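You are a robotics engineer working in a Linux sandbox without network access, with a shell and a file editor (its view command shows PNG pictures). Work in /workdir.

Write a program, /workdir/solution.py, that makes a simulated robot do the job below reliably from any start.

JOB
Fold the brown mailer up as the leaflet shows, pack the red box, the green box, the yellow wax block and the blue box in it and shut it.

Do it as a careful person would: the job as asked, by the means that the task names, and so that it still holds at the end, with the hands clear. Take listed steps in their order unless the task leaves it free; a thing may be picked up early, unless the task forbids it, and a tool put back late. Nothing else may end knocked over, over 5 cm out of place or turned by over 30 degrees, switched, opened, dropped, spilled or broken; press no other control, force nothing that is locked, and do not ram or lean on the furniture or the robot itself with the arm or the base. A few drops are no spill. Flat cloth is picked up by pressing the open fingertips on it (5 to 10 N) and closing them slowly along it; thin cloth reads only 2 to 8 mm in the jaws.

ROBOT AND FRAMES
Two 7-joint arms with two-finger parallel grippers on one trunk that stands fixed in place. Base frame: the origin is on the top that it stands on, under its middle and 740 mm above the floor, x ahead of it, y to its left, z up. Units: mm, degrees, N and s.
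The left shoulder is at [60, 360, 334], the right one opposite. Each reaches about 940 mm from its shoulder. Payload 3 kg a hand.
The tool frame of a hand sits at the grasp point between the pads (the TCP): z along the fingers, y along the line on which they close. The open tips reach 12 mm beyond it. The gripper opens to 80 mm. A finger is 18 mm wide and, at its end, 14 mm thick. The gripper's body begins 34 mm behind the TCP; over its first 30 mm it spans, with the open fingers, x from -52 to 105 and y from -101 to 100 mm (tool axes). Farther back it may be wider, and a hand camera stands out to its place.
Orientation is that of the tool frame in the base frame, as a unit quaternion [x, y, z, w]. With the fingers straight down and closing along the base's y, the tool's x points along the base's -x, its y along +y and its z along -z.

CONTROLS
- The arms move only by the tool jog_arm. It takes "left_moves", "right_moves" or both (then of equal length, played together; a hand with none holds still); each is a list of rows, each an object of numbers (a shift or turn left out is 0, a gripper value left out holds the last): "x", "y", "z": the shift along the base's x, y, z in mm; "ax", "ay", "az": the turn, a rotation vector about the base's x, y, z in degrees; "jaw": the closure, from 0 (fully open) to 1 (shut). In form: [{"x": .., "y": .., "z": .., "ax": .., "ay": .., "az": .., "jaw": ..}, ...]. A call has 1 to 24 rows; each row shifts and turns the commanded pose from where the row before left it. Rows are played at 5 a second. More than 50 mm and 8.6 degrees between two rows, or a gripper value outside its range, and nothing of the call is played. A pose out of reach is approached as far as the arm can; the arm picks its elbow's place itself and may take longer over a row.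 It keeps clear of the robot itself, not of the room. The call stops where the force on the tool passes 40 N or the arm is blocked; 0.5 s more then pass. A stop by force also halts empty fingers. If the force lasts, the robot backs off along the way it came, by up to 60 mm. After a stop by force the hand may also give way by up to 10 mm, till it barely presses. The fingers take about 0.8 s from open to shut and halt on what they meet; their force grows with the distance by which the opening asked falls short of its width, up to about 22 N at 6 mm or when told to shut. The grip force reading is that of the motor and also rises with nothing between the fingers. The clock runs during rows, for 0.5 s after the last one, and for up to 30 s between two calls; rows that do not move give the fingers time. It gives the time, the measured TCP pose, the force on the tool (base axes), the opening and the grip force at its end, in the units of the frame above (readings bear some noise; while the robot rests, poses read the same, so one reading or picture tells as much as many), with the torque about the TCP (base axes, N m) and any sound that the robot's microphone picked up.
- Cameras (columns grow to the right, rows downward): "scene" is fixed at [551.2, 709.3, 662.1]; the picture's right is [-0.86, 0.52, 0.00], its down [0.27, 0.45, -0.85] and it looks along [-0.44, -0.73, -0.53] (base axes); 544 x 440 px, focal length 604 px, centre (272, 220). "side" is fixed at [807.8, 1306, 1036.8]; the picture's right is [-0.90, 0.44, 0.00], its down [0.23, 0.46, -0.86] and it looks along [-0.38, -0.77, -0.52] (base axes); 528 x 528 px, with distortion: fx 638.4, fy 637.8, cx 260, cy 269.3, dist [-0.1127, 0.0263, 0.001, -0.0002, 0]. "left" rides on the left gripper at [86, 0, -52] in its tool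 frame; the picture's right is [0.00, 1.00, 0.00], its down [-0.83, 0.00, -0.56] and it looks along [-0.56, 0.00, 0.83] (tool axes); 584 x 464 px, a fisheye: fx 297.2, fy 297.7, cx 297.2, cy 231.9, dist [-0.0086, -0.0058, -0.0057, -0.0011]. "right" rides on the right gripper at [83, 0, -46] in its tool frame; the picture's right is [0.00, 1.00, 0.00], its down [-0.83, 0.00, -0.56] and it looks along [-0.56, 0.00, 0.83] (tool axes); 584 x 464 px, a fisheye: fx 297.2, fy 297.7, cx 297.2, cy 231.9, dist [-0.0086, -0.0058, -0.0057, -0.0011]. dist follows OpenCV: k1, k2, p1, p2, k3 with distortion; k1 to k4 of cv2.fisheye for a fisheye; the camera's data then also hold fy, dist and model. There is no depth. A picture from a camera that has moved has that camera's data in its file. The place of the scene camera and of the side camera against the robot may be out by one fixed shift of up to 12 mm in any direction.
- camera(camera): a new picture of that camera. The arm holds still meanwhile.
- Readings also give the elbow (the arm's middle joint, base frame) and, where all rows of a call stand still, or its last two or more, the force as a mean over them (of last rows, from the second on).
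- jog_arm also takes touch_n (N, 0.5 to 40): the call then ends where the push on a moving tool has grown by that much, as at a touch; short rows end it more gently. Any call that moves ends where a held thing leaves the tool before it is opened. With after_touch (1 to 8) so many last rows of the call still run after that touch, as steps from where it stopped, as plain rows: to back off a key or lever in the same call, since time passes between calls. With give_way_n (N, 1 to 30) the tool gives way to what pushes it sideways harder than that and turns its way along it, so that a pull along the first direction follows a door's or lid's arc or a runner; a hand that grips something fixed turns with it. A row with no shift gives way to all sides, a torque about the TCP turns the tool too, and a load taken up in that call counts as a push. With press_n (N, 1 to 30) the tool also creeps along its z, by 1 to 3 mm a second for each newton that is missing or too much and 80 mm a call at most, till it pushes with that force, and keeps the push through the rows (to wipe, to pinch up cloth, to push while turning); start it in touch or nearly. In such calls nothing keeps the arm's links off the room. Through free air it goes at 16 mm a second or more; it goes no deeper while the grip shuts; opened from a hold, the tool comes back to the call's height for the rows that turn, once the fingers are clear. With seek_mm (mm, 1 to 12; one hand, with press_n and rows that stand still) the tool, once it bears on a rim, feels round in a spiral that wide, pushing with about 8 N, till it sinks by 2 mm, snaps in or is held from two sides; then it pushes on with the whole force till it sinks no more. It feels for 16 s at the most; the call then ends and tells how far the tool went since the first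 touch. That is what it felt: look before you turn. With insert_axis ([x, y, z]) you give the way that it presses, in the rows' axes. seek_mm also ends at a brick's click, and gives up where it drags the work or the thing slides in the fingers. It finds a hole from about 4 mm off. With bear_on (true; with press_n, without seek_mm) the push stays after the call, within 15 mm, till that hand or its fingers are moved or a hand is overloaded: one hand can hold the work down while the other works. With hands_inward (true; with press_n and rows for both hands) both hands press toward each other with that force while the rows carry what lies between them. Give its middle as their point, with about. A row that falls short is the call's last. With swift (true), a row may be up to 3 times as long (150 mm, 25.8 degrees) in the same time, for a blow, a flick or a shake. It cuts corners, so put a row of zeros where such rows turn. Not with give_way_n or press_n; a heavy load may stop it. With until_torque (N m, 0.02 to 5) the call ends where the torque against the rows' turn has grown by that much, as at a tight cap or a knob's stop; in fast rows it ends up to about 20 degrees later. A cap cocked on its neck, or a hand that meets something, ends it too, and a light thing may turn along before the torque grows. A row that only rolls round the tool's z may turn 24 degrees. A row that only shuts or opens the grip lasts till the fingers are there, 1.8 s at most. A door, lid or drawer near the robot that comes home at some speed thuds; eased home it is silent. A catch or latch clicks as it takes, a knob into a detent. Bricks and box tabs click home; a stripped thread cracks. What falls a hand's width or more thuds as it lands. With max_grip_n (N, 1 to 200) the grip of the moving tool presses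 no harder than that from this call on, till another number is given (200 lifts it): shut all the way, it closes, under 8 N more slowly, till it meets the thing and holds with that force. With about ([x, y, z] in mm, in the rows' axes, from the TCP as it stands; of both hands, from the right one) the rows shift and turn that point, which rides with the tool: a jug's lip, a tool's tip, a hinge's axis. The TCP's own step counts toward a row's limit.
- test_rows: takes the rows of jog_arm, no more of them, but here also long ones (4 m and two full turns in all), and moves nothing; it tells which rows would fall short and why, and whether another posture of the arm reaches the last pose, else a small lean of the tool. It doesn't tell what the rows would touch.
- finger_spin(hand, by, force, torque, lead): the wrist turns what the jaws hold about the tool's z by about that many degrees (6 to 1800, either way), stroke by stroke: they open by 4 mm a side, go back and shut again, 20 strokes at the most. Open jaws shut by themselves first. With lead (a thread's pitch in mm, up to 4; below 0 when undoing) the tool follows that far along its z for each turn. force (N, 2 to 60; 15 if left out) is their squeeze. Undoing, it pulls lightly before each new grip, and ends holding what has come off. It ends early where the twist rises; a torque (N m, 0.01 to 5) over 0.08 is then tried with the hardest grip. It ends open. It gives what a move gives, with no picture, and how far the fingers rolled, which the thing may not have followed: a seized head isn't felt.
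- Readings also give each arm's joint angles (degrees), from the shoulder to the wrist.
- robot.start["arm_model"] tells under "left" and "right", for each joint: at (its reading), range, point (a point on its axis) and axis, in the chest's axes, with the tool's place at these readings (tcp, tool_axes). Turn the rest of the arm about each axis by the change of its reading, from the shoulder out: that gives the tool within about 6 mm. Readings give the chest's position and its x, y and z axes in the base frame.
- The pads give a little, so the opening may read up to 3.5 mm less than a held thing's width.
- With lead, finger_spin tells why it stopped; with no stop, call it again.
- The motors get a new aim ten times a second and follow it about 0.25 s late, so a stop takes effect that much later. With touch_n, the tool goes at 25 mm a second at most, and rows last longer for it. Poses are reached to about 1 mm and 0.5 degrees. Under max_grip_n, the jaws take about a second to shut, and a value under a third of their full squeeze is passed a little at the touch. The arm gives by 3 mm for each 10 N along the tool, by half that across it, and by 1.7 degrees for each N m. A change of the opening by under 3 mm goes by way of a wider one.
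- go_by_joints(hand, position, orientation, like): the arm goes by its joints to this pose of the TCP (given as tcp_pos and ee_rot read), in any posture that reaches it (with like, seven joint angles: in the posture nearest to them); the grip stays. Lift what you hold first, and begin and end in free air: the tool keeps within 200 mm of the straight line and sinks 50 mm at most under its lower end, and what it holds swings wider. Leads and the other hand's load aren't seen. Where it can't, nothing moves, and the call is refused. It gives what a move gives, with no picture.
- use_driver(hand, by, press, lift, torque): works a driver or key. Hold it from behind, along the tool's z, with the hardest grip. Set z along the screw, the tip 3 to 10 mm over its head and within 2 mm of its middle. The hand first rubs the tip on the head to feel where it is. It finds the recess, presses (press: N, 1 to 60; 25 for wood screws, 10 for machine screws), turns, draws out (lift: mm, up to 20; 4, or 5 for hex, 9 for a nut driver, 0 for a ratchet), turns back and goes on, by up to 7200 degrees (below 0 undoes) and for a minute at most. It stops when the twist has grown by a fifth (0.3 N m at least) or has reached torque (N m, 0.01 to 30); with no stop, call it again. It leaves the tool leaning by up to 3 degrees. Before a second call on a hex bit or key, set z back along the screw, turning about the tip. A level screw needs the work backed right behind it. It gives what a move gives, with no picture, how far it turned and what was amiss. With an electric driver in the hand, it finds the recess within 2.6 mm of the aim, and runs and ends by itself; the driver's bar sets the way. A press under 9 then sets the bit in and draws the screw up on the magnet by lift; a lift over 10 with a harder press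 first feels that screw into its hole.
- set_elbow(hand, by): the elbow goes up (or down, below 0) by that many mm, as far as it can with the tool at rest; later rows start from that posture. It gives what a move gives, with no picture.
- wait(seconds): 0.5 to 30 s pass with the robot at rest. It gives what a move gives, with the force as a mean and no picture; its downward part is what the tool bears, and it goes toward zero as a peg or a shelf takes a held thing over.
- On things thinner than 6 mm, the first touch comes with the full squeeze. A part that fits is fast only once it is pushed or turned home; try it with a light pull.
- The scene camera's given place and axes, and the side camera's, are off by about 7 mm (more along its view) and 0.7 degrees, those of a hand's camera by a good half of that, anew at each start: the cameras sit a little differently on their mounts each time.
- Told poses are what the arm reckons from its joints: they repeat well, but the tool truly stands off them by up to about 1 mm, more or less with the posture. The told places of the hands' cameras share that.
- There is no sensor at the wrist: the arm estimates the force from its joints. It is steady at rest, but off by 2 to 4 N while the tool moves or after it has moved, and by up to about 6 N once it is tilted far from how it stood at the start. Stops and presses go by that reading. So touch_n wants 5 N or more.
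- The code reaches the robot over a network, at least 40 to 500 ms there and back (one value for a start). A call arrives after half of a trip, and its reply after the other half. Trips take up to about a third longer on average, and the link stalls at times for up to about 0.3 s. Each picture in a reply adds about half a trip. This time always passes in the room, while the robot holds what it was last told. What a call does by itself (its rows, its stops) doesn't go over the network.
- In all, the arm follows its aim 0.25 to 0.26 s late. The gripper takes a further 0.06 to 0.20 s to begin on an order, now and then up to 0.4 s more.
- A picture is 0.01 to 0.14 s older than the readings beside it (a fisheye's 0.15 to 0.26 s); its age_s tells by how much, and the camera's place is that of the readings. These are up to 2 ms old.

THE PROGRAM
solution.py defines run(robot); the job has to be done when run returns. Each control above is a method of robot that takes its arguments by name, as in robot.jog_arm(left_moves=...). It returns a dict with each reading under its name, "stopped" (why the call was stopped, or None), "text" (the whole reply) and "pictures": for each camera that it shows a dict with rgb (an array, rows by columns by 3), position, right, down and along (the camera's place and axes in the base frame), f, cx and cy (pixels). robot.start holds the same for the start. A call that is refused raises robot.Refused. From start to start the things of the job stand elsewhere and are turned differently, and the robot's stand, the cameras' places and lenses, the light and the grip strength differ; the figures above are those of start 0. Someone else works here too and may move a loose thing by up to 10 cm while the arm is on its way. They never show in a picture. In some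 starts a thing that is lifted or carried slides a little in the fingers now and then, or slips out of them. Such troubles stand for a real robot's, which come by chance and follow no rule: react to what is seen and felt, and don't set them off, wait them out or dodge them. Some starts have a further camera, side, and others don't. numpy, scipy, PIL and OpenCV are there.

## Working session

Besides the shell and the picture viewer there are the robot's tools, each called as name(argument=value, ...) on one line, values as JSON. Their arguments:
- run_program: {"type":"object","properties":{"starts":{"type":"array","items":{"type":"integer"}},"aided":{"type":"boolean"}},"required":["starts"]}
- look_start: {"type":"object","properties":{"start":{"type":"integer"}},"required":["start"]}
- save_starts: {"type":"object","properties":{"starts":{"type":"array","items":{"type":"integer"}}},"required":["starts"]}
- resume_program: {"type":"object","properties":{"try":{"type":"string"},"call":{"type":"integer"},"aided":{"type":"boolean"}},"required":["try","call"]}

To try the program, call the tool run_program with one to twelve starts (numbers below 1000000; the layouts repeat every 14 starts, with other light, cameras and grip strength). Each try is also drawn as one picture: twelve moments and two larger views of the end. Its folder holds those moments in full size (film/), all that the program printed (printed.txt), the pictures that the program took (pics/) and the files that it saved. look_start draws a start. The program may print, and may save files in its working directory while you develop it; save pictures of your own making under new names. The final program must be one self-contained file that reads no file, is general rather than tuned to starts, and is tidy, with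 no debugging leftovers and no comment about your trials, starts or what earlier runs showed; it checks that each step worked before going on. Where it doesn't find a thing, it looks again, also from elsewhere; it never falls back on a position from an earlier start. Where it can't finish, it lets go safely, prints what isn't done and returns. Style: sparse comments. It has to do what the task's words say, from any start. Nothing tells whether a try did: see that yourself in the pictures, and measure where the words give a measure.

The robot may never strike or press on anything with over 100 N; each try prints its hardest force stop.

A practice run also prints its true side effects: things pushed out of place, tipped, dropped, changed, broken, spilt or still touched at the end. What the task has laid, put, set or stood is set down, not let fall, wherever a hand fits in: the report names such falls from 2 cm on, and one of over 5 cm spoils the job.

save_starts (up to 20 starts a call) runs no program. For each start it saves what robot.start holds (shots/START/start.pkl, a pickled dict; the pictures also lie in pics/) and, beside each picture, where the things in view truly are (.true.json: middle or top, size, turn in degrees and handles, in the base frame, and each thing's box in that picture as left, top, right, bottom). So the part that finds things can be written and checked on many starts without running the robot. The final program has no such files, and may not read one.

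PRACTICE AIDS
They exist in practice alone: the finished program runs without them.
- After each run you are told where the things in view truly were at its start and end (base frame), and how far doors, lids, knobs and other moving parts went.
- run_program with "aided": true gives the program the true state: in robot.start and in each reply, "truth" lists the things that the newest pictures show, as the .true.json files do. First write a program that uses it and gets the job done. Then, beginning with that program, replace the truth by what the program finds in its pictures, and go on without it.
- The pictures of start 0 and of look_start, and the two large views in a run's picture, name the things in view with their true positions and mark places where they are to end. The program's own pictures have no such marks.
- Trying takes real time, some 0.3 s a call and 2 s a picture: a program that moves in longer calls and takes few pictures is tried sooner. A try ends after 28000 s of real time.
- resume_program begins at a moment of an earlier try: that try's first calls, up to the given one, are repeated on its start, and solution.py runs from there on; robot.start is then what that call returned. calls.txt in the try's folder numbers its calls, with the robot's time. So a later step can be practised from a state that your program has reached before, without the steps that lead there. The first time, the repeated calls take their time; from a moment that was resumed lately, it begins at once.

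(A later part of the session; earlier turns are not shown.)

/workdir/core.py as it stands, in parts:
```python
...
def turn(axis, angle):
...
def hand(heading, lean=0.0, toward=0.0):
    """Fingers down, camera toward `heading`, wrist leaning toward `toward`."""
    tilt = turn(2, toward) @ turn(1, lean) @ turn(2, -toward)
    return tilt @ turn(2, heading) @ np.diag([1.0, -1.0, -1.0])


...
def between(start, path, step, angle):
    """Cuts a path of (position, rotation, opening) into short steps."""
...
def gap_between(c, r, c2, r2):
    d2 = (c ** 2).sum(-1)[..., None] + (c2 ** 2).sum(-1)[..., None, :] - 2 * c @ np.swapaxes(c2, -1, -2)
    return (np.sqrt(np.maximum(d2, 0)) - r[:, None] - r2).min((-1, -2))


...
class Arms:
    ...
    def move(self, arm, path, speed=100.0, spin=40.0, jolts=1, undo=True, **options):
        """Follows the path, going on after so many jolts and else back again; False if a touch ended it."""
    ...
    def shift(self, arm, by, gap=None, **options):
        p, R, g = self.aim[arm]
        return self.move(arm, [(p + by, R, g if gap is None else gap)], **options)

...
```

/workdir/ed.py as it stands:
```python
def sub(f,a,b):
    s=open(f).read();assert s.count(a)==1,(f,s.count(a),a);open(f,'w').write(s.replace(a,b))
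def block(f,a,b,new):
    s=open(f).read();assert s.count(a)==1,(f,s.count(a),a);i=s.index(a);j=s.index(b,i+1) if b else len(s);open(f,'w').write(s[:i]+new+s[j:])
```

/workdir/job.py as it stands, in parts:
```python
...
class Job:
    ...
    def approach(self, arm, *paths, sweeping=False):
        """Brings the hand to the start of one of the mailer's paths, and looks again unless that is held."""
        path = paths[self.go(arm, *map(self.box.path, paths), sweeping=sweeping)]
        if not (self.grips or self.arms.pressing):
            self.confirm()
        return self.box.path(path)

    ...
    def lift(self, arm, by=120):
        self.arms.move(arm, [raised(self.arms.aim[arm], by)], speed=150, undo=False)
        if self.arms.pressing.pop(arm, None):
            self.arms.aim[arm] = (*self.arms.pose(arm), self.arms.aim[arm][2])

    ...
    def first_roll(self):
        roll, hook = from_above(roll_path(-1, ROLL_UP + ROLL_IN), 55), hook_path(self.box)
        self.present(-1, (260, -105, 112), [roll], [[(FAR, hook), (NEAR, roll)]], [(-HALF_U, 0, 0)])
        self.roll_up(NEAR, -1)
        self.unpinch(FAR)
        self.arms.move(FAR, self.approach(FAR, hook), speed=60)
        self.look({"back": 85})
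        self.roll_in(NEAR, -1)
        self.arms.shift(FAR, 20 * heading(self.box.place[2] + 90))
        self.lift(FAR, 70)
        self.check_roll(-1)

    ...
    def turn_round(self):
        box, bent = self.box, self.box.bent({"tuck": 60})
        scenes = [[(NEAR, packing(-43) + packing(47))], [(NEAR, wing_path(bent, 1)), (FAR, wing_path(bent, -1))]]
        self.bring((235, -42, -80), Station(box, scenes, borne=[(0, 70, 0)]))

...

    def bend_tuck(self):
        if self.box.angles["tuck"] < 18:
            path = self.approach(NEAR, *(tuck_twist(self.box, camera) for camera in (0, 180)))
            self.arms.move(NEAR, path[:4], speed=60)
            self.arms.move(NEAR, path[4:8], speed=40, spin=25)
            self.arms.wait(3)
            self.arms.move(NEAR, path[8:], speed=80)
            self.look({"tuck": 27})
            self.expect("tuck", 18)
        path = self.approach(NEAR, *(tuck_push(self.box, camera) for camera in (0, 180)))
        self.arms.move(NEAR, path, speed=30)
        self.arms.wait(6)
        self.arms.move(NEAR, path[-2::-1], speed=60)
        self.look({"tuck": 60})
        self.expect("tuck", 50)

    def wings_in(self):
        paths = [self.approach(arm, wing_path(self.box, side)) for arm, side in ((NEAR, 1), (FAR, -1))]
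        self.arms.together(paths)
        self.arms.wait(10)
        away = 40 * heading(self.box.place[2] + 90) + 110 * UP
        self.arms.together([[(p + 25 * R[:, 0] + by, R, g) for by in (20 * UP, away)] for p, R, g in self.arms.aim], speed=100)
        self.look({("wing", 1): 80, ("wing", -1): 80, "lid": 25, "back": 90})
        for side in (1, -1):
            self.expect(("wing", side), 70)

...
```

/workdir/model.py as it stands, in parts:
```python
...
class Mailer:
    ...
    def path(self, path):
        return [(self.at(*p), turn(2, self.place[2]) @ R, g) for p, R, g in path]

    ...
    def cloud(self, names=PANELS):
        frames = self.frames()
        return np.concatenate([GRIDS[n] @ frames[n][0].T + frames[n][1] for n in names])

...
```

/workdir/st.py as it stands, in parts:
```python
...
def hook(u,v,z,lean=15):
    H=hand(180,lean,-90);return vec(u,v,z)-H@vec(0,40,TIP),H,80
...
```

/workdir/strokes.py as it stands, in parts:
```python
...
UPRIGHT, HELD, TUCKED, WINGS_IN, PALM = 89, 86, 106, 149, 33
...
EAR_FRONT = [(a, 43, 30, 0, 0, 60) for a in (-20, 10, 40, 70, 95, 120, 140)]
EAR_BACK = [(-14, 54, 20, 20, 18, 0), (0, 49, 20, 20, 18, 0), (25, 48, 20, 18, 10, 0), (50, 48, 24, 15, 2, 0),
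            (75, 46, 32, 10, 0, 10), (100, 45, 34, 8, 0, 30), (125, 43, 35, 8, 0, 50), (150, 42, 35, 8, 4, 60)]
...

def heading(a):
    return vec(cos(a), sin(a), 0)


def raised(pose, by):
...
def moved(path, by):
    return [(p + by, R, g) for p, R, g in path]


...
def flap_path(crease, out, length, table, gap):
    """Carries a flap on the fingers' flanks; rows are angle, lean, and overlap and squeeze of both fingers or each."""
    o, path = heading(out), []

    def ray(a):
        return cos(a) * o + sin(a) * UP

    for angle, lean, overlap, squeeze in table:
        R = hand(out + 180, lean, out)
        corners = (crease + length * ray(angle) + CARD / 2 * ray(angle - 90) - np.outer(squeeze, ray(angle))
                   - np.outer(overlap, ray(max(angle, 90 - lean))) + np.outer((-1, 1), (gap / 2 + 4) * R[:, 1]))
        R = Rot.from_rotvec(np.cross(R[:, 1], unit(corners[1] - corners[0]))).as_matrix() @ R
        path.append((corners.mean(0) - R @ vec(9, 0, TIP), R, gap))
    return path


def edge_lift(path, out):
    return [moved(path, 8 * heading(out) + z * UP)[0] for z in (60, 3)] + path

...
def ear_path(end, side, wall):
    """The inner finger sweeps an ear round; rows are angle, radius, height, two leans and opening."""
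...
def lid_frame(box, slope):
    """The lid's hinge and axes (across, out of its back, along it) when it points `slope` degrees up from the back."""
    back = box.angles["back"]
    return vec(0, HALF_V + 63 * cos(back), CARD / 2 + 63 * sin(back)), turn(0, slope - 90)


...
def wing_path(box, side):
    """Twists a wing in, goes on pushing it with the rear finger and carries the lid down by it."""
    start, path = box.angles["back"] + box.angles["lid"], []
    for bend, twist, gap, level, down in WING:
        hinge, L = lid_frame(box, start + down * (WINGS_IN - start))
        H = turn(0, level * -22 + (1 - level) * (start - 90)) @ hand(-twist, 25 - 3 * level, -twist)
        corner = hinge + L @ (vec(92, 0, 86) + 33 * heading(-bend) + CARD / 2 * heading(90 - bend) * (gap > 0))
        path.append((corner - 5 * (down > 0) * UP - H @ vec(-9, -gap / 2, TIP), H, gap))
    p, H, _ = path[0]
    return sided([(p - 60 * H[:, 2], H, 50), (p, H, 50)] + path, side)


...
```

```bash
cd /workdir && cat mock.py ma.sh ed.py n.sh; ls runs | tail -12
```

```text
"""kinematics-only stand-in for the robot (canonical frame): python3 mock.py LAYOUT [-v]"""
from dev import *
import sys,core,strokes
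VERB='-v' in sys.argv
class Mock:
    class Refused(Exception): pass
    def __init__(s,q=None):
        s.q=[np.array(a,float) for a in (q or ([9,13,4,110,-1,57,14],[5,3,1,122,0,55,6]))];s.g=[80,80];s.t=0;s.n=0;s.held=2.;s.start=s.r()
    def r(s,stop=None):
        d={'stopped':stop,'text':'click','t':round(s.t,1)}
        for a,n in enumerate(('right','left')):
            p,R=tool_pose(a,s.q[a]);d.update({n+'_tcp_pos':p,n+'_ee_rot':Rot.from_matrix(R).as_quat(),n+'_joint angles':s.q[a],n+'_finger_gap':max(s.g[a],s.held),n+'_ft_force':np.zeros(3)})
        return d
    def wait(s,seconds): s.t+=seconds;s.n+=1;return s.r()
    def go_by_joints(s,hand,position,orientation,like): s.q[hand=='left']=np.array(like);s.t+=3;s.n+=1;return s.r()
    def jog_arm(s,left_moves=None,right_moves=None,touch_n=None,**k):
        if left_moves and right_moves:
            for l,r in zip(left_moves,right_moves): s.jog_arm(left_moves=[l]);s.jog_arm(right_moves=[r]);s.n-=2;s.t-=1.8
            s.n+=1;return s.r()
        s.n+=1;s.t+=.8;a=int(left_moves is not None);rows=left_moves or right_moves;p,R=tool_pose(a,s.q[a]);low=99;sl=99
        assert len(rows)<=24
        if touch_n: rows=rows[:len(rows)//2]
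        for r in rows:
            assert np.linalg.norm([r['x'],r['y'],r['z']])<=50 and np.linalg.norm([r['ax'],r['ay'],r['az']])<=8.6
            p=p+vec(r['x'],r['y'],r['z']);R=Rot.from_rotvec([r['ax'],r['ay'],r['az']],degrees=True).as_matrix()@R
            q,ok=solve(a,p,R,s.q[a][None],20);s.q[a]=q[0];s.g[a]=80*(1-r['jaw']);s.t+=.2
            if not ok[0]: print('  MOCK unreachable',s.n,'NF'[a],p,q[0].round());break
            c=clearance(a,q,s.g[a],bl(1-a,s.q[1-a],s.g[1-a]))[0]
            if c<low: low=c;w=why(a,q[0],s.g[a],bl(1-a,s.q[1-a],s.g[1-a]))
            sl=min(sl,np.minimum(q-LOW,HIGH-q).min())
        if (low<3 or sl<1.) and not (p[1]>130 and w['leaf']<=low+1) and s.n>2: print('  MOCK tight',s.n,'NF'[a],round(low),round(sl),p,s.q[a].round(),{k:int(v) for k,v in w.items() if v<12})
        return s.r('as was asked' if touch_n else None)
class M(Job):
    def views(s,*arms): s.arms.wait(.5);return [None]
    def note_goods(s,views,names=GOODS):
        for n in names: s.goods[n]=Block(GOODS[n],s.box.at(0,0,13),0) if n in s.packed else true_block(true_things(s.L)[n],FLIP if s.L in(1,4,12) else np.ones(3))
    packed=set()
    def check_held(s,name): s.packed.add(name)
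    def drag(s,goal):
        super().drag(goal);s.box=s.box.put(s.box.place+(goal-s.box.place)*(.9,.9,0))
    def survey(s):
        s.arms.together([[(vec(*p[:2], 410), R, g), (vec(420, y, 410), R, g)] for (p, R, g), y in zip(s.arms.aim, (-220, 220))], speed=200);s.overview(340)
        s.box=Mailer(*PLACES[s.L]);setenv(s.L);s.note_goods([]);s.stand_by(NEAR)
    k=0
    def achieve(s,name,action,doubts):
        s.k+=1
        if f'-{s.k}' in sys.argv: sys.exit()
        t=time.time();print('==',name,s.arms.reading['t'],s.arms.robot.n);action()
        if time.time()-t>8: print('   took',round(time.time()-t))
_ap=Arms.approach
def _lap(s,arm,*paths,sweeping=False):
    k=_ap(s,arm,*paths,sweeping=sweeping);w=_p(arm,paths[k],s.balls(1-arm),None if sweeping else s.things,s.joints(arm))
    if w[0][0]<7: print('  plan','NF'[arm],k,paths[k][-1][0],round(w[0][0]))
    return k
Arms.approach=_lap
job.recognise=lambda guess,*a,**k:guess
def why(arm,q,gap,others=None):
    c,r,link=body(arm,q[None],gap);x,y,z=c[0].T;inner=link<=1
    return dict(trunk=gap_between(c[:,link>=2],r[link>=2],TRUNK_BALLS[:,:3],TRUNK_BALLS[:,3])[0].round(),self=gap_between(c[:,link>=4],r[link>=4],c[:,inner],r[inner])[0].round(),
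      other=gap_between(c,r+8*(link<6),*others)[0].round() if others else 99,leaf=(Bench.room(c[0])-r+5).min().round(),slack=np.minimum(q-LOW,HIGH-q).min().round())
_p=core.postures
def _lp(arm,path,others=None,things=None,hint=None):
    w=_p(arm,path,others,things,hint)
    if hint is None: return w
    if not w: print('  MOCK plan','NF'[arm],path[-1][0],"none") if VERB else 0;return w
    r,t=w[0];ws=[why(arm,q,path[-1][2],others) for q in t];m={k:(int(min(x[k] for x in ws)),int(np.argmin([x[k] for x in ws]))) for k in ws[0]}
    if VERB: print('  MOCK plan','NF'[arm],path[-1][0].round(),'room',round(r),t[0].round().astype(int),t[-1].round().astype(int),len(t),{k:v for k,v in m.items() if v[0]<(6 if k=='slack' else 20)})
    return w
core.postures=_lp
_r=core.route
def _lr(*a):
    t=time.time();w=_r(*a)
    if w is None or time.time()-t>3 or len(w)>3 or VERB and len(w)>1: print('  MOCK route',w and len(w),a[6:],round(time.time()-t,1),clearance(a[0],np.array([a[1],a[2]]),*a[3:6]))
    return w
core.route=_lr
_b=Station.best
def cardwhy(b):
    P=b.cloud();S=P[P[:,2]>6];o={'bench':Bench.room(P).min(),'com':Bench.edge-25-P[:,0].mean()}
    if len(S): o['feet']=gap_between(S,np.full(len(S),5),FEET[:,:3],FEET[:,3])
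    return {k:int(v) for k,v in o.items() if v<12}
def diag(s,place):
    print('  diag',place,[cardwhy(b.put(place)) for b in s.boxes]);box=s.boxes[0].put(place);things=cKDTree(box.cloud()) if len(s.boxes)==1 else None
    for scene in s.scenes:
        others=None
        for arm,path in scene:
            w=_p(arm,box.path(path),others,things)
            if not w: print('    ','NF'[arm],'none');continue
            r,t=w[0];ws=[why(arm,q,path[-1][2],others) for q in t];m={k:(int(min(x[k] for x in ws)),int(np.argmin([x[k] for x in ws]))) for k in ws[0]}
            print('    ','NF'[arm],'room',round(r),t[0].round().astype(int),t[-1].round().astype(int),len(t),{k:v for k,v in m.items() if v[0]<(6 if k=='slack' else 15)})
            others=bl(arm,t[-1],3)
def _lb(s,*a):
    if '-d' in sys.argv and s.room(a[0])<14: diag(s,a[0])
    t=time.time();r=_b(s,*a)
    if '-d' in sys.argv and r[1]<10: diag(s,r[0])
    print('  station',r[0],round(r[1],1),f'{time.time()-t:.0f}s');return r
Station.best=_lb
_w=Mailer.way
def _lw(s,goal):
    w=_w(s,goal);r=[round(s.put(p).room()) for p in w]
    if min(r)<6: print('  way',[(p.round().tolist(),x) for p,x in zip(w,r) if x<6])
    return w
Mailer.way=_lw
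if __name__=='__main__':
    j=M(Mock());j.L=int(sys.argv[1]);j.work();print(j.arms.reading['t'],j.arms.robot.n)
export OMP_NUM_THREADS=1; mkdir -p mk
echo ${@:-0 1 2 3 4 5 6 7 8 9 10 11 12 13} | tr ' ' '\n' | xargs -P2 -I{} sh -c 'python3 mock.py {} > mk/{}.txt 2>&1'
for L in ${@:-0 1 2 3 4 5 6 7 8 9 10 11 12 13}; do echo "--L$L"; python3 - <<EE
import re
o='';k=0
for l in open('mk/$L.txt'):
    if l.startswith('=='): k+=1
    elif l.startswith('  station'): o+=f' {k}:'+','.join(re.findall(r'-?\d+',l.split(']')[0]))+'/'+l.split(']')[1].split()[0]
    elif 'took' not in l: o+=f'\n  {k} '+' '.join(l.split())[:150]+'\n'
print(o.replace('\n\n','\n').rstrip())
EE
done
def sub(f,a,b):
    s=open(f).read();assert s.count(a)==1,(f,s.count(a),a);open(f,'w').write(s.replace(a,b))
def block(f,a,b,new):
    s=open(f).read();assert s.count(a)==1,(f,s.count(a),a);i=s.index(a);j=s.index(b,i+1) if b else len(s);open(f,'w').write(s[:i]+new+s[j:])
grep -v "^    good" /workdir/runs/$1/notes.txt | tr -s ' ' | sed 's/np.float64//g; s/out of reach, approached as far as the arm can//' | cut -c1-170
061_start26
062_start0
062_start1
062_start11
062_start12
063_start0
064_start0
065_start0
066_start12
066_start2
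066_start4
066_start6
```

```bash
cd /workdir && ./n.sh 066_start6 | tail -60; echo; ./n.sh 066_start12 | head -70
```

```text
 N [-110.7 -26.8 42. ] err [ 0.4 -0. 0. ] F [ 0.6 -0.8 0. ] q [ 36 16 2 155 -4 9 -174] gap 59.7
 F [ 71.3 -66.5 50.3] err [-0.1 -0.2 0.4] F [1.4 0.2 1.5] q [ 34 15 22 161 27 -4 -26] gap 2.7
#210 t474 ears [281. -39. 127.] fe-=83
#216 t494 held [279. -39. 126.] be-=138 wing-=8
 N [-107.1 32.3 41.9] err [-0.3 -1. 0. ] F [ 0.7 -0.2 0.8] q [ -41 33 59 157 -64 25 -139] gap 60.0
 F [ 70.1 -67.5 50.3] err [-0.3 -0.4 0.4] F [-0.7 1.3 -0.2] q [ 33 15 23 161 27 -5 -26] gap 2.7
#221 t499 ears [280. -39. 126.] be-=80
== raising a side wall 221
#229 t512 steer/bring/present/side_wall [ 260. -106. 113.] 
#242 t548 held [ 259. -104. 113.] tilt1 fe-=90 outer-=90 rim-=7 inner-=7
 N [-97.3 -33.5 140. ] err [ 0. -1.3 0.7] F [ 0.8 -0.9 1.7] q [ -2 -18 40 168 44 31 -115] gap 0.0
 F [ 73.7 -66.8 50.6] err [-0.5 -0.1 -0.1] F [0.8 0.4 0.1] q [ 44 19 16 152 25 1 -33] gap 2.7
#248 t552 side_wall [ 260. -106. 112.] tilt1 fe-=84 outer-=48 rim-=1 inner-=1
== rolling a side wall in 248
#257 t570 unpinch/first_roll [ 260. -104. 112.] fe-=90 be-=97 outer-=90 rim-=44 inner-=12
#265 t579 approach/first_roll [ 260. -104. 112.] 
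#270 t586 first_roll [ 260. -104. 112.] be-=90
 ! 274 jog_arm ['heard: click, click']
#282 t608 check_roll/first_roll [271. -96. 105.] back=86 lid=-4 wing+=3 rim-=80 inner-=99
== rolling a side wall in 282
#290 t623 pinch/steer/bring [271. -96. 105.] outer+=44
#297 t634 unpinch/steer/bring/second_roll [ 264. -105. 88.] 
#306 t647 approach/second_roll [ 264. -105. 88.] 
#313 t656 approach/roll_up/second_roll [ 264. -105. 88.] 
#320 t668 second_roll [ 264. -108. 88.] fe+=90 be+=90 outer+=90 rim+=43 inner+=11
 ! 325 jog_arm ['heard: click, click']
#332 t689 check_roll/second_roll [ 264. -116. 88.] lid=-2 rim+=75 inner+=104
== turning the mailer for packing 332
#339 t724 pinch/steer/bring [ 264. -116. 88.] 
#346 t738 unpinch/steer/bring/turn_round [235. -31. -80.] 
== packing the red box 348
#366 t776 approach/pack [235. -31. -80.] 
== packing the green box 374
#389 t812 approach/pack [235. -31. -80.] 
== packing the yellow wax block 397
#412 t847 approach/pack [235. -30. -80.] 
== packing the blue box 420
#435 t880 approach/pack [235. -30. -80.] 
== bending the tuck flap 443
#450 t902 approach/bend_tuck [235. -30. -80.] 
#454 t916 held [235. -30. -80.] lid=-7 tuck=59
 N [ -1.1 62.4 215.7] err [0.1 1.1 4. ] F [ 0. -1.8 13.1] q [ 48 -16 14 160 -85 31 36] gap 2.6
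 F [-782. -29.9 189.8] err [ 0. -0.1 0. ] F [2.3 0.3 0.3] q [-86 -15 -2 160 -1 36 3] gap 79.7
#459 t921 bend_tuck [235. -30. -80.] lid=-4 tuck=30
#466 t930 approach/bend_tuck [235. -30. -80.] 
#469 t945 held [236. -30. -80.] tuck=104
 N [ 0.1 -14. 130.1] err [-0.6 -0.2 0.9] F [-1.5 0.3 4.8] q [ 35 -7 27 164 -56 15 16] gap 0.0
 F [-782. -29.9 189.8] err [ 0. -0.1 0. ] F [1. 0.2 1.9] q [-86 -15 -2 160 -1 36 3] gap 79.7
#474 t950 bend_tuck [236. -30. -80.] tuck=61
== bending the wings in 474
#481 t960 approach/wings_in [236. -30. -80.] 
#488 t970 approach/wings_in [236. -30. -80.] 
 ! 491 jog_arm ['stopped in row 3 (right hand): force at 50 N']
WITHDRAW the arms stopped in row 3 (right hand): the force on the tool passed its limit at 50 N (the readings are from after the stop); the commanded pose is now the meas
#503 t1002 find_mailer [170. -49. -81.] lid=6 tuck=49 wing+=22 wing-=26
WITHDRAW the right arm finds no free way
#521 t1026 find_mailer [170. -49. -81.] 
WITHDRAW the right arm finds no free way
#539 t1052 find_mailer [170. -49. -81.] 
WITHDRAW None

== surveying the bench 0
#11 t17 survey [ 42. 193. -92.] 
 saw NONE
#17 t35 survey [ 42. -193. -88.] 
 saw [ 4.5 -6.1 0.2] [447.06, 0.85] 14.1s
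bench ((416.0), (-136.0), (14.715071650597777)) ((120.26420395741799), (-0.1597525955301592)) 700.0 [ 42.2 -193.4 -88. ] [-2.8 1.3 -1.4 -0.2 0.6 0.3] [ 0.5 -0.4 11.7 0. 0
== raising the back wall 40
WITHDRAW there is no room to work on the mailer
#52 t109 find_mailer [ 42. -193. -88.] 
#63 t125 approach/drag/bring [ 42. -193. -88.] 
#71 t137 drag/bring/start_lid/back_wall [ 92. -153. -87.] 
#76 t140 approach/drag/bring [ 92. -153. -87.] 
#84 t147 drag/bring/start_lid/back_wall [ 85. -156. -87.] 
#89 t154 approach/hold/start_lid [ 85. -156. -87.] 
#106 t199 held [ 84. -158. -87.] back=42 lid=29 tuck=5
 N [ 0. 177.8 214. ] err [-1. -0.1 -0.9] F [ 1.1 -0.9 0.2] q [ 37 -22 2 159 16 64 26] gap 48.0
 F [ 2.2 36.7 16.6] err [-1.3 -1.2 0.1] F [-2.2 3.1 18.6] q [ 80 31 3 130 13 20 73] gap 80.0
#111 t201 start_lid/back_wall [ 84. -158. -87.] back=14 lid=9 tuck=1
#122 t222 drag/bring/back_wall [ 133. -161. -86.] back=16
 !refused 123 go_by_joints it found no way there; nothing moved [ 99. 163. 104.] [ 83. 19. 3. 132. -8. 29. 97.]
 ! 125 jog_arm ["right hand : row 1 (row 1: the arm would meet the robot's body; short by 5.0 mm and 1.0 degrees)"]
#129 t226 approach/hold/back_wall [ 133. -161. -86.] 
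 ! 130 jog_arm ["right hand : row 1 (row 1: the arm would meet the robot's body; short by 27.0 mm and 1.0 degrees)"]
WITHDRAW the right arm fell short
 ! 135 jog_arm ['right hand : row 3 (row 3: the arm would meet the other arm; short by 21.0 mm and 0.0 degrees)']
#143 t245 find_mailer [ 133. -161. -86.] 
#154 t263 approach/drag/bring [ 133. -161. -86.] 
#162 t271 drag/bring/back_wall [ 138. -161. -86.] 
 !refused 163 go_by_joints it found no way there; nothing moved [104. 163. 104.] [ 82. 19. 3. 132. -8. 29. 96.]
 ! 165 jog_arm ["right hand : row 2 (row 2: the arm would meet the robot's body; short by 5.0 mm and 1.0 degrees)"]
#169 t275 approach/hold/back_wall [ 138. -161. -86.] 
 ! 170 jog_arm ["right hand : row 1 (row 1: the arm would meet the robot's body; short by 26.0 mm and 0.0 degrees)"]
WITHDRAW the right arm fell short
 ! 175 jog_arm ['right hand : row 3 (row 3: the arm would meet the other arm; short by 22.0 mm and 0.0 degrees)']
#183 t295 find_mailer [ 138. -161. -86.] 
#194 t315 approach/drag/bring [ 138. -161. -86.] 
#202 t322 drag/bring/back_wall [ 138. -158. -86.] 
#207 t326 approach/hold/back_wall [ 138. -158. -86.] 
 ! 214 jog_arm ['left hand : row 5 (row 5: the arm would meet the other arm; short by 9.0 mm and 1.0 degrees)', 'the right wrist leant on something, up to 8 N']
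 ! 215 wait ['the right wrist leant on something, up to 8 N']
#216 t351 held [ 137. -159. -87.] back=78 lid=30 tuck=-6
 N [-24.7 50.3 207.8] err [-0.2 -0.2 0.1] F [11.4 -4.3 1.3] q [ 30 -2 8 149 30 92 17] gap 39.8
 F [ 1.4 -34.6 16. ] err [-0.4 -0.8 -0.2] F [ 2.8 5.2 18. ] q [ 79 32 5 130 -16 19 102] gap 80.0
 ! 217 jog_arm ['the right wrist leant on something, up to 7 N']
#220 t376 held [ 134. -159. -86.] back=137 lid=-52 tuck=0 be+=-4 be-=-4
 N [-26.3 42.6 38.9] err [3.4 1.5 2.1] F [15. -1.9 11.9] q [ 34 24 8 148 33 64 8] gap 39.8
 F [ 1.9 -37.5 16.1] err [-3.3 -1.5 -0.1] F [-6.1 4.2 19. ] q [ 79 32 5 130 -16 19 103] gap 80.0
#226 t382 back_wall [ 134. -159. -86.] back=74 lid=-24 be+=-1 be-=-1
== raising the front wall 226
#235 t413 pinch/steer/bring [ 134. -159. -86.] 
 ! 236 jog_arm ['right hand : row 10 (row 10: the arm would meet the other arm; short by 7.0 mm and 0.0 degrees)']
WITHDRAW the right arm fell short
WITHDRAW None
```

```bash
cd /workdir && cat > t.py <<'E'
from dev import *
import strokes
H6=BALLS[BALL_LINK==6]
def handroom(path,cloud,step=6):
    out=[]
    for p,R,g in path[:1]+between(path[0],path[1:],step,5):
        c=p+H6[:,1:4]@R.T
        c=np.r_[c,p+np.outer(np.linspace(-147,-247,6),R[:,2])];r=np.r_[H6[:,4],[46]*6]
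        out.append((gap_between(c,r,cloud,np.full(len(cloud),1.5)),(c[:,2]-r).min()))
    return np.array(out)
if __name__=='__main__':
  for name,tab in dict(old=EAR_BACK,
    new=[(-14, 54, 30, 28, 20, 0), (0, 49, 29, 28, 20, 0), (25, 48, 26, 24, 13, 0), (50, 48, 26, 17, 4, 0)]+EAR_BACK[4:],
    new2=[(-14, 54, 31, 24, 22, 0), (0, 49, 30, 24, 21, 0), (25, 48, 26, 20, 13, 0), (50, 48, 26, 15, 4, 0)]+EAR_BACK[4:],
    ).items():
    strokes.EAR_BACK=tab
    for back,lid in((65,-12),(70,-1),(76,-1),(80,0),(74,-22),(70,4)):
        b=Mailer(0,0,0,{'back':back,'lid':lid,'front':86})
        P=ear_path('back',1,back)
        r=handroom(P[:7],b.cloud(['lid',('wing',1),'tuck']))
        # finger against ear at entry
        p,R,g=P[2];E=(b.cloud([('back ear',1)])-p)@R;E=E[(np.abs(E[:,1])<16)&(E[:,2]<12)]
        print(name,back,lid,r.min(0),r[:,0].argmin(),len(r),'finger gap',(E[:,0]-10.5).min().round(1),'overlap',(12-E[:,2]).max().round(1))
E
python3 t.py
```

```text
old 65 -12 [ 4.4 29.8] 13 32 finger gap 4.5 overlap 31.2
old 70 -1 [-5.2 29.8] 13 31 finger gap 3.4 overlap 32.4
old 76 -1 [-9.7 29.8] 13 30 finger gap 2.8 overlap 33.6
old 80 0 [-13.1  29.8] 13 30 finger gap 2.7 overlap 34.2
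old 74 -22 [ 2.3 29.8] 13 31 finger gap 3.0 overlap 33.2
old 70 4 [-7.8 29.8] 13 31 finger gap 3.4 overlap 32.4
new 65 -12 [15.1 24.5] 13 31 finger gap 6.4 overlap 22.7
new 70 -1 [ 4.1 24.5] 13 30 finger gap 5.3 overlap 23.9
new 76 -1 [-1.2 24.5] 13 30 finger gap 4.7 overlap 25.0
new 80 0 [-6.  24.5] 12 29 finger gap 4.5 overlap 25.6
new 74 -22 [12.6 24.5] 13 30 finger gap 4.8 overlap 24.6
new 70 4 [ 0.5 24.5] 13 30 finger gap 5.3 overlap 23.9
new2 65 -12 [14.9 32.3] 13 31 finger gap 6.0 overlap 22.4
new2 70 -1 [ 4.9 32.3] 13 30 finger gap 4.9 overlap 23.5
new2 76 -1 [-0.4 32.3] 13 30 finger gap 4.2 overlap 24.7
new2 80 0 [-4.9 32.3] 13 29 finger gap 4.0 overlap 25.3
new2 74 -22 [12.4 32.3] 13 30 finger gap 4.4 overlap 24.3
new2 70 4 [ 1.5 32.3] 13 30 finger gap 4.9 overlap 23.5
```

```bash
cd /workdir && cp t.py hr.py && cat > t.py <<'E'
from hr import *
def boxd(P,lo,hi):
    d=np.maximum(lo-P,P-hi);return (np.linalg.norm(np.maximum(d,0),axis=1)+np.minimum(d.max(1),0)).min()
for name,tab in dict(old=EAR_BACK,
    new=[(-14, 54, 31, 24, 22, 0), (0, 49, 30, 24, 21, 0), (25, 48, 29, 20, 17, 30), (50, 48, 30, 15, 15, 60),(75,46,32,12,14,76),(100,45,34,10,13,76),(125,43,35,9,10,76),(150,42,35,8,7,76)],
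    ).items():
    strokes.EAR_BACK=tab;print(name)
    P=ear_path('back',1,72)[2:10]
    for p,R,g in P[:1]+between(P[0],P[1:],14,15):
        o=[]
        for back in (72,80,88):
            W=(Mailer(0,0,0,{'back':back,'lid':-1}).cloud([('wing',1)])-p)@R
            o.append(boxd(W,vec(-52,-19,-85),vec(-25,19,-46))-1.5)
        F=(Mailer(0,0,0,{'front':86,('front ear',1):83}).cloud(['front',('front ear',1)])-p)@R
        print(p,round(g),'block',np.round(o),'cam',round(np.linalg.norm(F-(90,0,-58),axis=1).min()-21.5),'outer tip',round((p+R@vec(9,g/2+14,12))[2]),round((p+R@vec(9,-g/2-14,12))[2]))
E
python3 t.py
```

```text
old
[159.1  97.6  28.8] 0 block [21. 25. 35.] cam 51 outer tip 20 11
[158.2  85.   28.8] 0 block [19. 22. 27.] cam 50 outer tip 20 11
[157.9  72.2  29.1] 0 block [17. 20. 22.] cam 51 outer tip 20 11
[157.6  59.5  29.4] 0 block [17. 18. 20.] cam 51 outer tip 21 12
[152.9  46.7  31.7] 0 block [15. 11. 12.] cam 48 outer tip 23 15
[148.3  33.9  34. ] 0 block [14.  6.  6.] cam 45 outer tip 26 19
[140.9  27.7  38. ] 5 block [13.  2. -2.] cam 40 outer tip 30 23
[133.5  21.5  41.9] 10 block [17.  5. -8.] cam 35 outer tip 33 27
[122.9  17.6  43. ] 30 block [20.  8. -4.] cam 27 outer tip 35 27
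[116.6  21.7  42.6] 50 block [16.  4. -8.] cam 23 outer tip 36 25
[111.6  26.6  42.2] 55 block [ 13.   1. -10.] cam 17 outer tip 36 24
[106.5  31.5  41.9] 60 block [ 10.  -1. -13.] cam 12 outer tip 35 23
new
[159.8  96.8  38.9] 0 block [22. 26. 34.] cam 55 outer tip 31 20
[158.9  84.9  38. ] 0 block [20. 24. 28.] cam 55 outer tip 30 19
[163.2  76.6  36.3] 10 block [22. 26. 29.] cam 59 outer tip 30 16
[167.6  68.2  34.6] 20 block [26. 29. 31.] cam 63 outer tip 29 13
[172.   59.9  32.9] 30 block [32. 31. 34.] cam 67 outer tip 29 10
[174.6  46.8  32.6] 45 block [36. 32. 32.] cam 69 outer tip 30 9
[177.3  33.7  32.2] 60 block [43. 37. 32.] cam 71 outer tip 30 8
[171.7  27.3  33.4] 68 block [42. 33. 26.] cam 64 outer tip 31 9
[166.1  20.9  34.5] 76 block [42. 32. 22.] cam 58 outer tip 31 10
[155.9  18.8  36.3] 76 block [37. 26. 15.] cam 48 outer tip 32 13
[145.8  16.7  38.1] 76 block [36. 23. 10.] cam 38 outer tip 33 16
[137.6  18.8  39. ] 76 block [32. 19.  6.] cam 30 outer tip 34 17
[129.5  20.9  39.9] 76 block [28. 15.  2.] cam 22 outer tip 35 19
[121.9  26.1  40.3] 76 block [21.  8. -4.] cam 16 outer tip 35 20
[114.4  31.3  40.7] 76 block [ 14.   2. -10.] cam 11 outer tip 35 21
```

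```bash
cd /workdir && cat > t.py <<'E'
from ed import *
block('strokes.py','EAR_BACK = ','ROLL_UP','''EAR_BACK = [(-14, 54, 31, 24, 22, 0), (0, 49, 30, 24, 21, 0), (25, 48, 31, 20, 17, 24), (50, 48, 33, 15, 15, 54),
            (75, 46, 34, 12, 14, 70), (100, 45, 34, 10, 13, 70), (125, 43, 35, 9, 10, 70), (150, 42, 35, 8, 6, 70)]
''')
block('strokes.py','WING = ','\n\n\ndef heading','''WING = ([(a, a, 0, 0, 0) for a in (-20, -20, 20, 40, 60, 78)]
        + [(78, 72, 8, 0.1, 0), (86, 60, 20, 0.3, 0), (95, 40, 35, 0.6, 0), (98, 20, 45, 0.85, 0)]
        + [(98, 0, 45, 1, f) for f in (0, 0.01, 0.2, 0.4, 0.6, 0.8, 1)])''')
sub('strokes.py','''        hinge, L = lid_frame(box, start + down * (WINGS_IN - start))
        H = turn(0, level * -22 + (1 - level) * (start - 90)) @ hand(-twist, 25 - 3 * level, -twist)
        corner = hinge + L @ (vec(92, 0, 86) + 33 * heading''','''        if gap == 0:
            bend = twist = min(78, max(bend, box.angles["wing", side]))
        hinge, L = lid_frame(box, start + down * (WINGS_IN - start))
        H = turn(0, level * -22 + (1 - level) * (start - 90)) @ hand(-twist, 30 - 8 * level, -twist)
        corner = hinge + L @ (vec(92, 0, 88) + 35 * heading''')
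sub('strokes.py','''H, 80))
    return path


def backstop''','''H, 80))
    return path + [moved(path, vec(u, 20, z))[-1] for u, z in ((0, 0), (0, 70), (45, 70), (45, 130))]


def backstop''')
sub('job.py','[[(FAR, hook), (NEAR, roll)]]','[[(FAR, hook[:4]), (NEAR, roll)]]')
sub('job.py','''        self.arms.move(FAR, self.approach(FAR, hook), speed=60)
''','''        hook = self.approach(FAR, hook)
        self.arms.move(FAR, hook[:4], speed=60)
''')
sub('job.py','''        self.arms.shift(FAR, 20 * heading(self.box.place[2] + 90))
        self.lift(FAR, 70)
''','''        self.arms.move(FAR, hook[4:])
''')
sub('job.py','''    def bend_tuck(self):
''','''    def bend_tuck(self):
        self.turn_round()
''')
sub('job.py','''    def wings_in(self):
''','''    def wings_in(self):
        self.turn_round()
''')
E
python3 t.py; time ./ma.sh 2 6
```

```text
--L2
 2:248,-165,71/12.5 3:225,-130,222/14.0 4:280,-191,94/14.0
  4 plan F 0 [295.4 -29.7 112. ] 5
 5:280,-198,94/14.0 6:268,-63,126/14.0 8:260,-105,112/12.6 9:265,-105,88/14.0 10:228,-42,-80/14.0
  12 plan N 0 [ 2. 210. 62.] 4
  16 MOCK tight 312 N 48 1 [ 203.2 -162.9 97.7] [ -9. -19. 57. 173. 70. 50. -113.] {'slack': 1}
  16 MOCK unreachable 312 N [ 203.5 -174.6 103.4] [ -9. -22. 55. 174. 69. 53. -113.]
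  16 MOCK tight 312 N 52 1 [ 215.7 -167.8 124.2] [ -8. -27. 52. 173. 66. 58. -111.] {'slack': 1}
  16 MOCK tight 311 F 35 1 [182.3 80.2 157.1] [ 16. -33. 49. 173. 82. 51. -81.] {'slack': 1}
  17 The mailer is folded, packed and shut.
  17 723.6 328
--L6
 2:241,-165,100/12.5 3:225,-130,222/14.0 4:280,-191,94/14.0
  4 plan F 0 [295.4 -29.7 112. ] 5
 6:265,-49,126/14.0 8:260,-105,112/12.6 9:265,-105,88/14.0 10:228,-42,-80/14.0
  16 MOCK tight 311 N 48 1 [ 203.2 -162.9 97.7] [ -9. -19. 57. 173. 70. 50. -113.] {'slack': 1}
  16 MOCK unreachable 311 N [ 203.5 -174.6 103.4] [ -9. -22. 55. 174. 69. 53. -113.]
  16 MOCK tight 311 N 52 1 [ 215.7 -167.8 124.2] [ -8. -27. 52. 173. 66. 58. -111.] {'slack': 1}
  16 MOCK tight 310 F 35 1 [182.3 80.2 157.1] [ 16. -33. 49. 173. 82. 51. -81.] {'slack': 1}
  17 The mailer is folded, packed and shut.
  17 722.4 327
real	0m44.891s
user	1m24.371s
sys	0m0.727s
```

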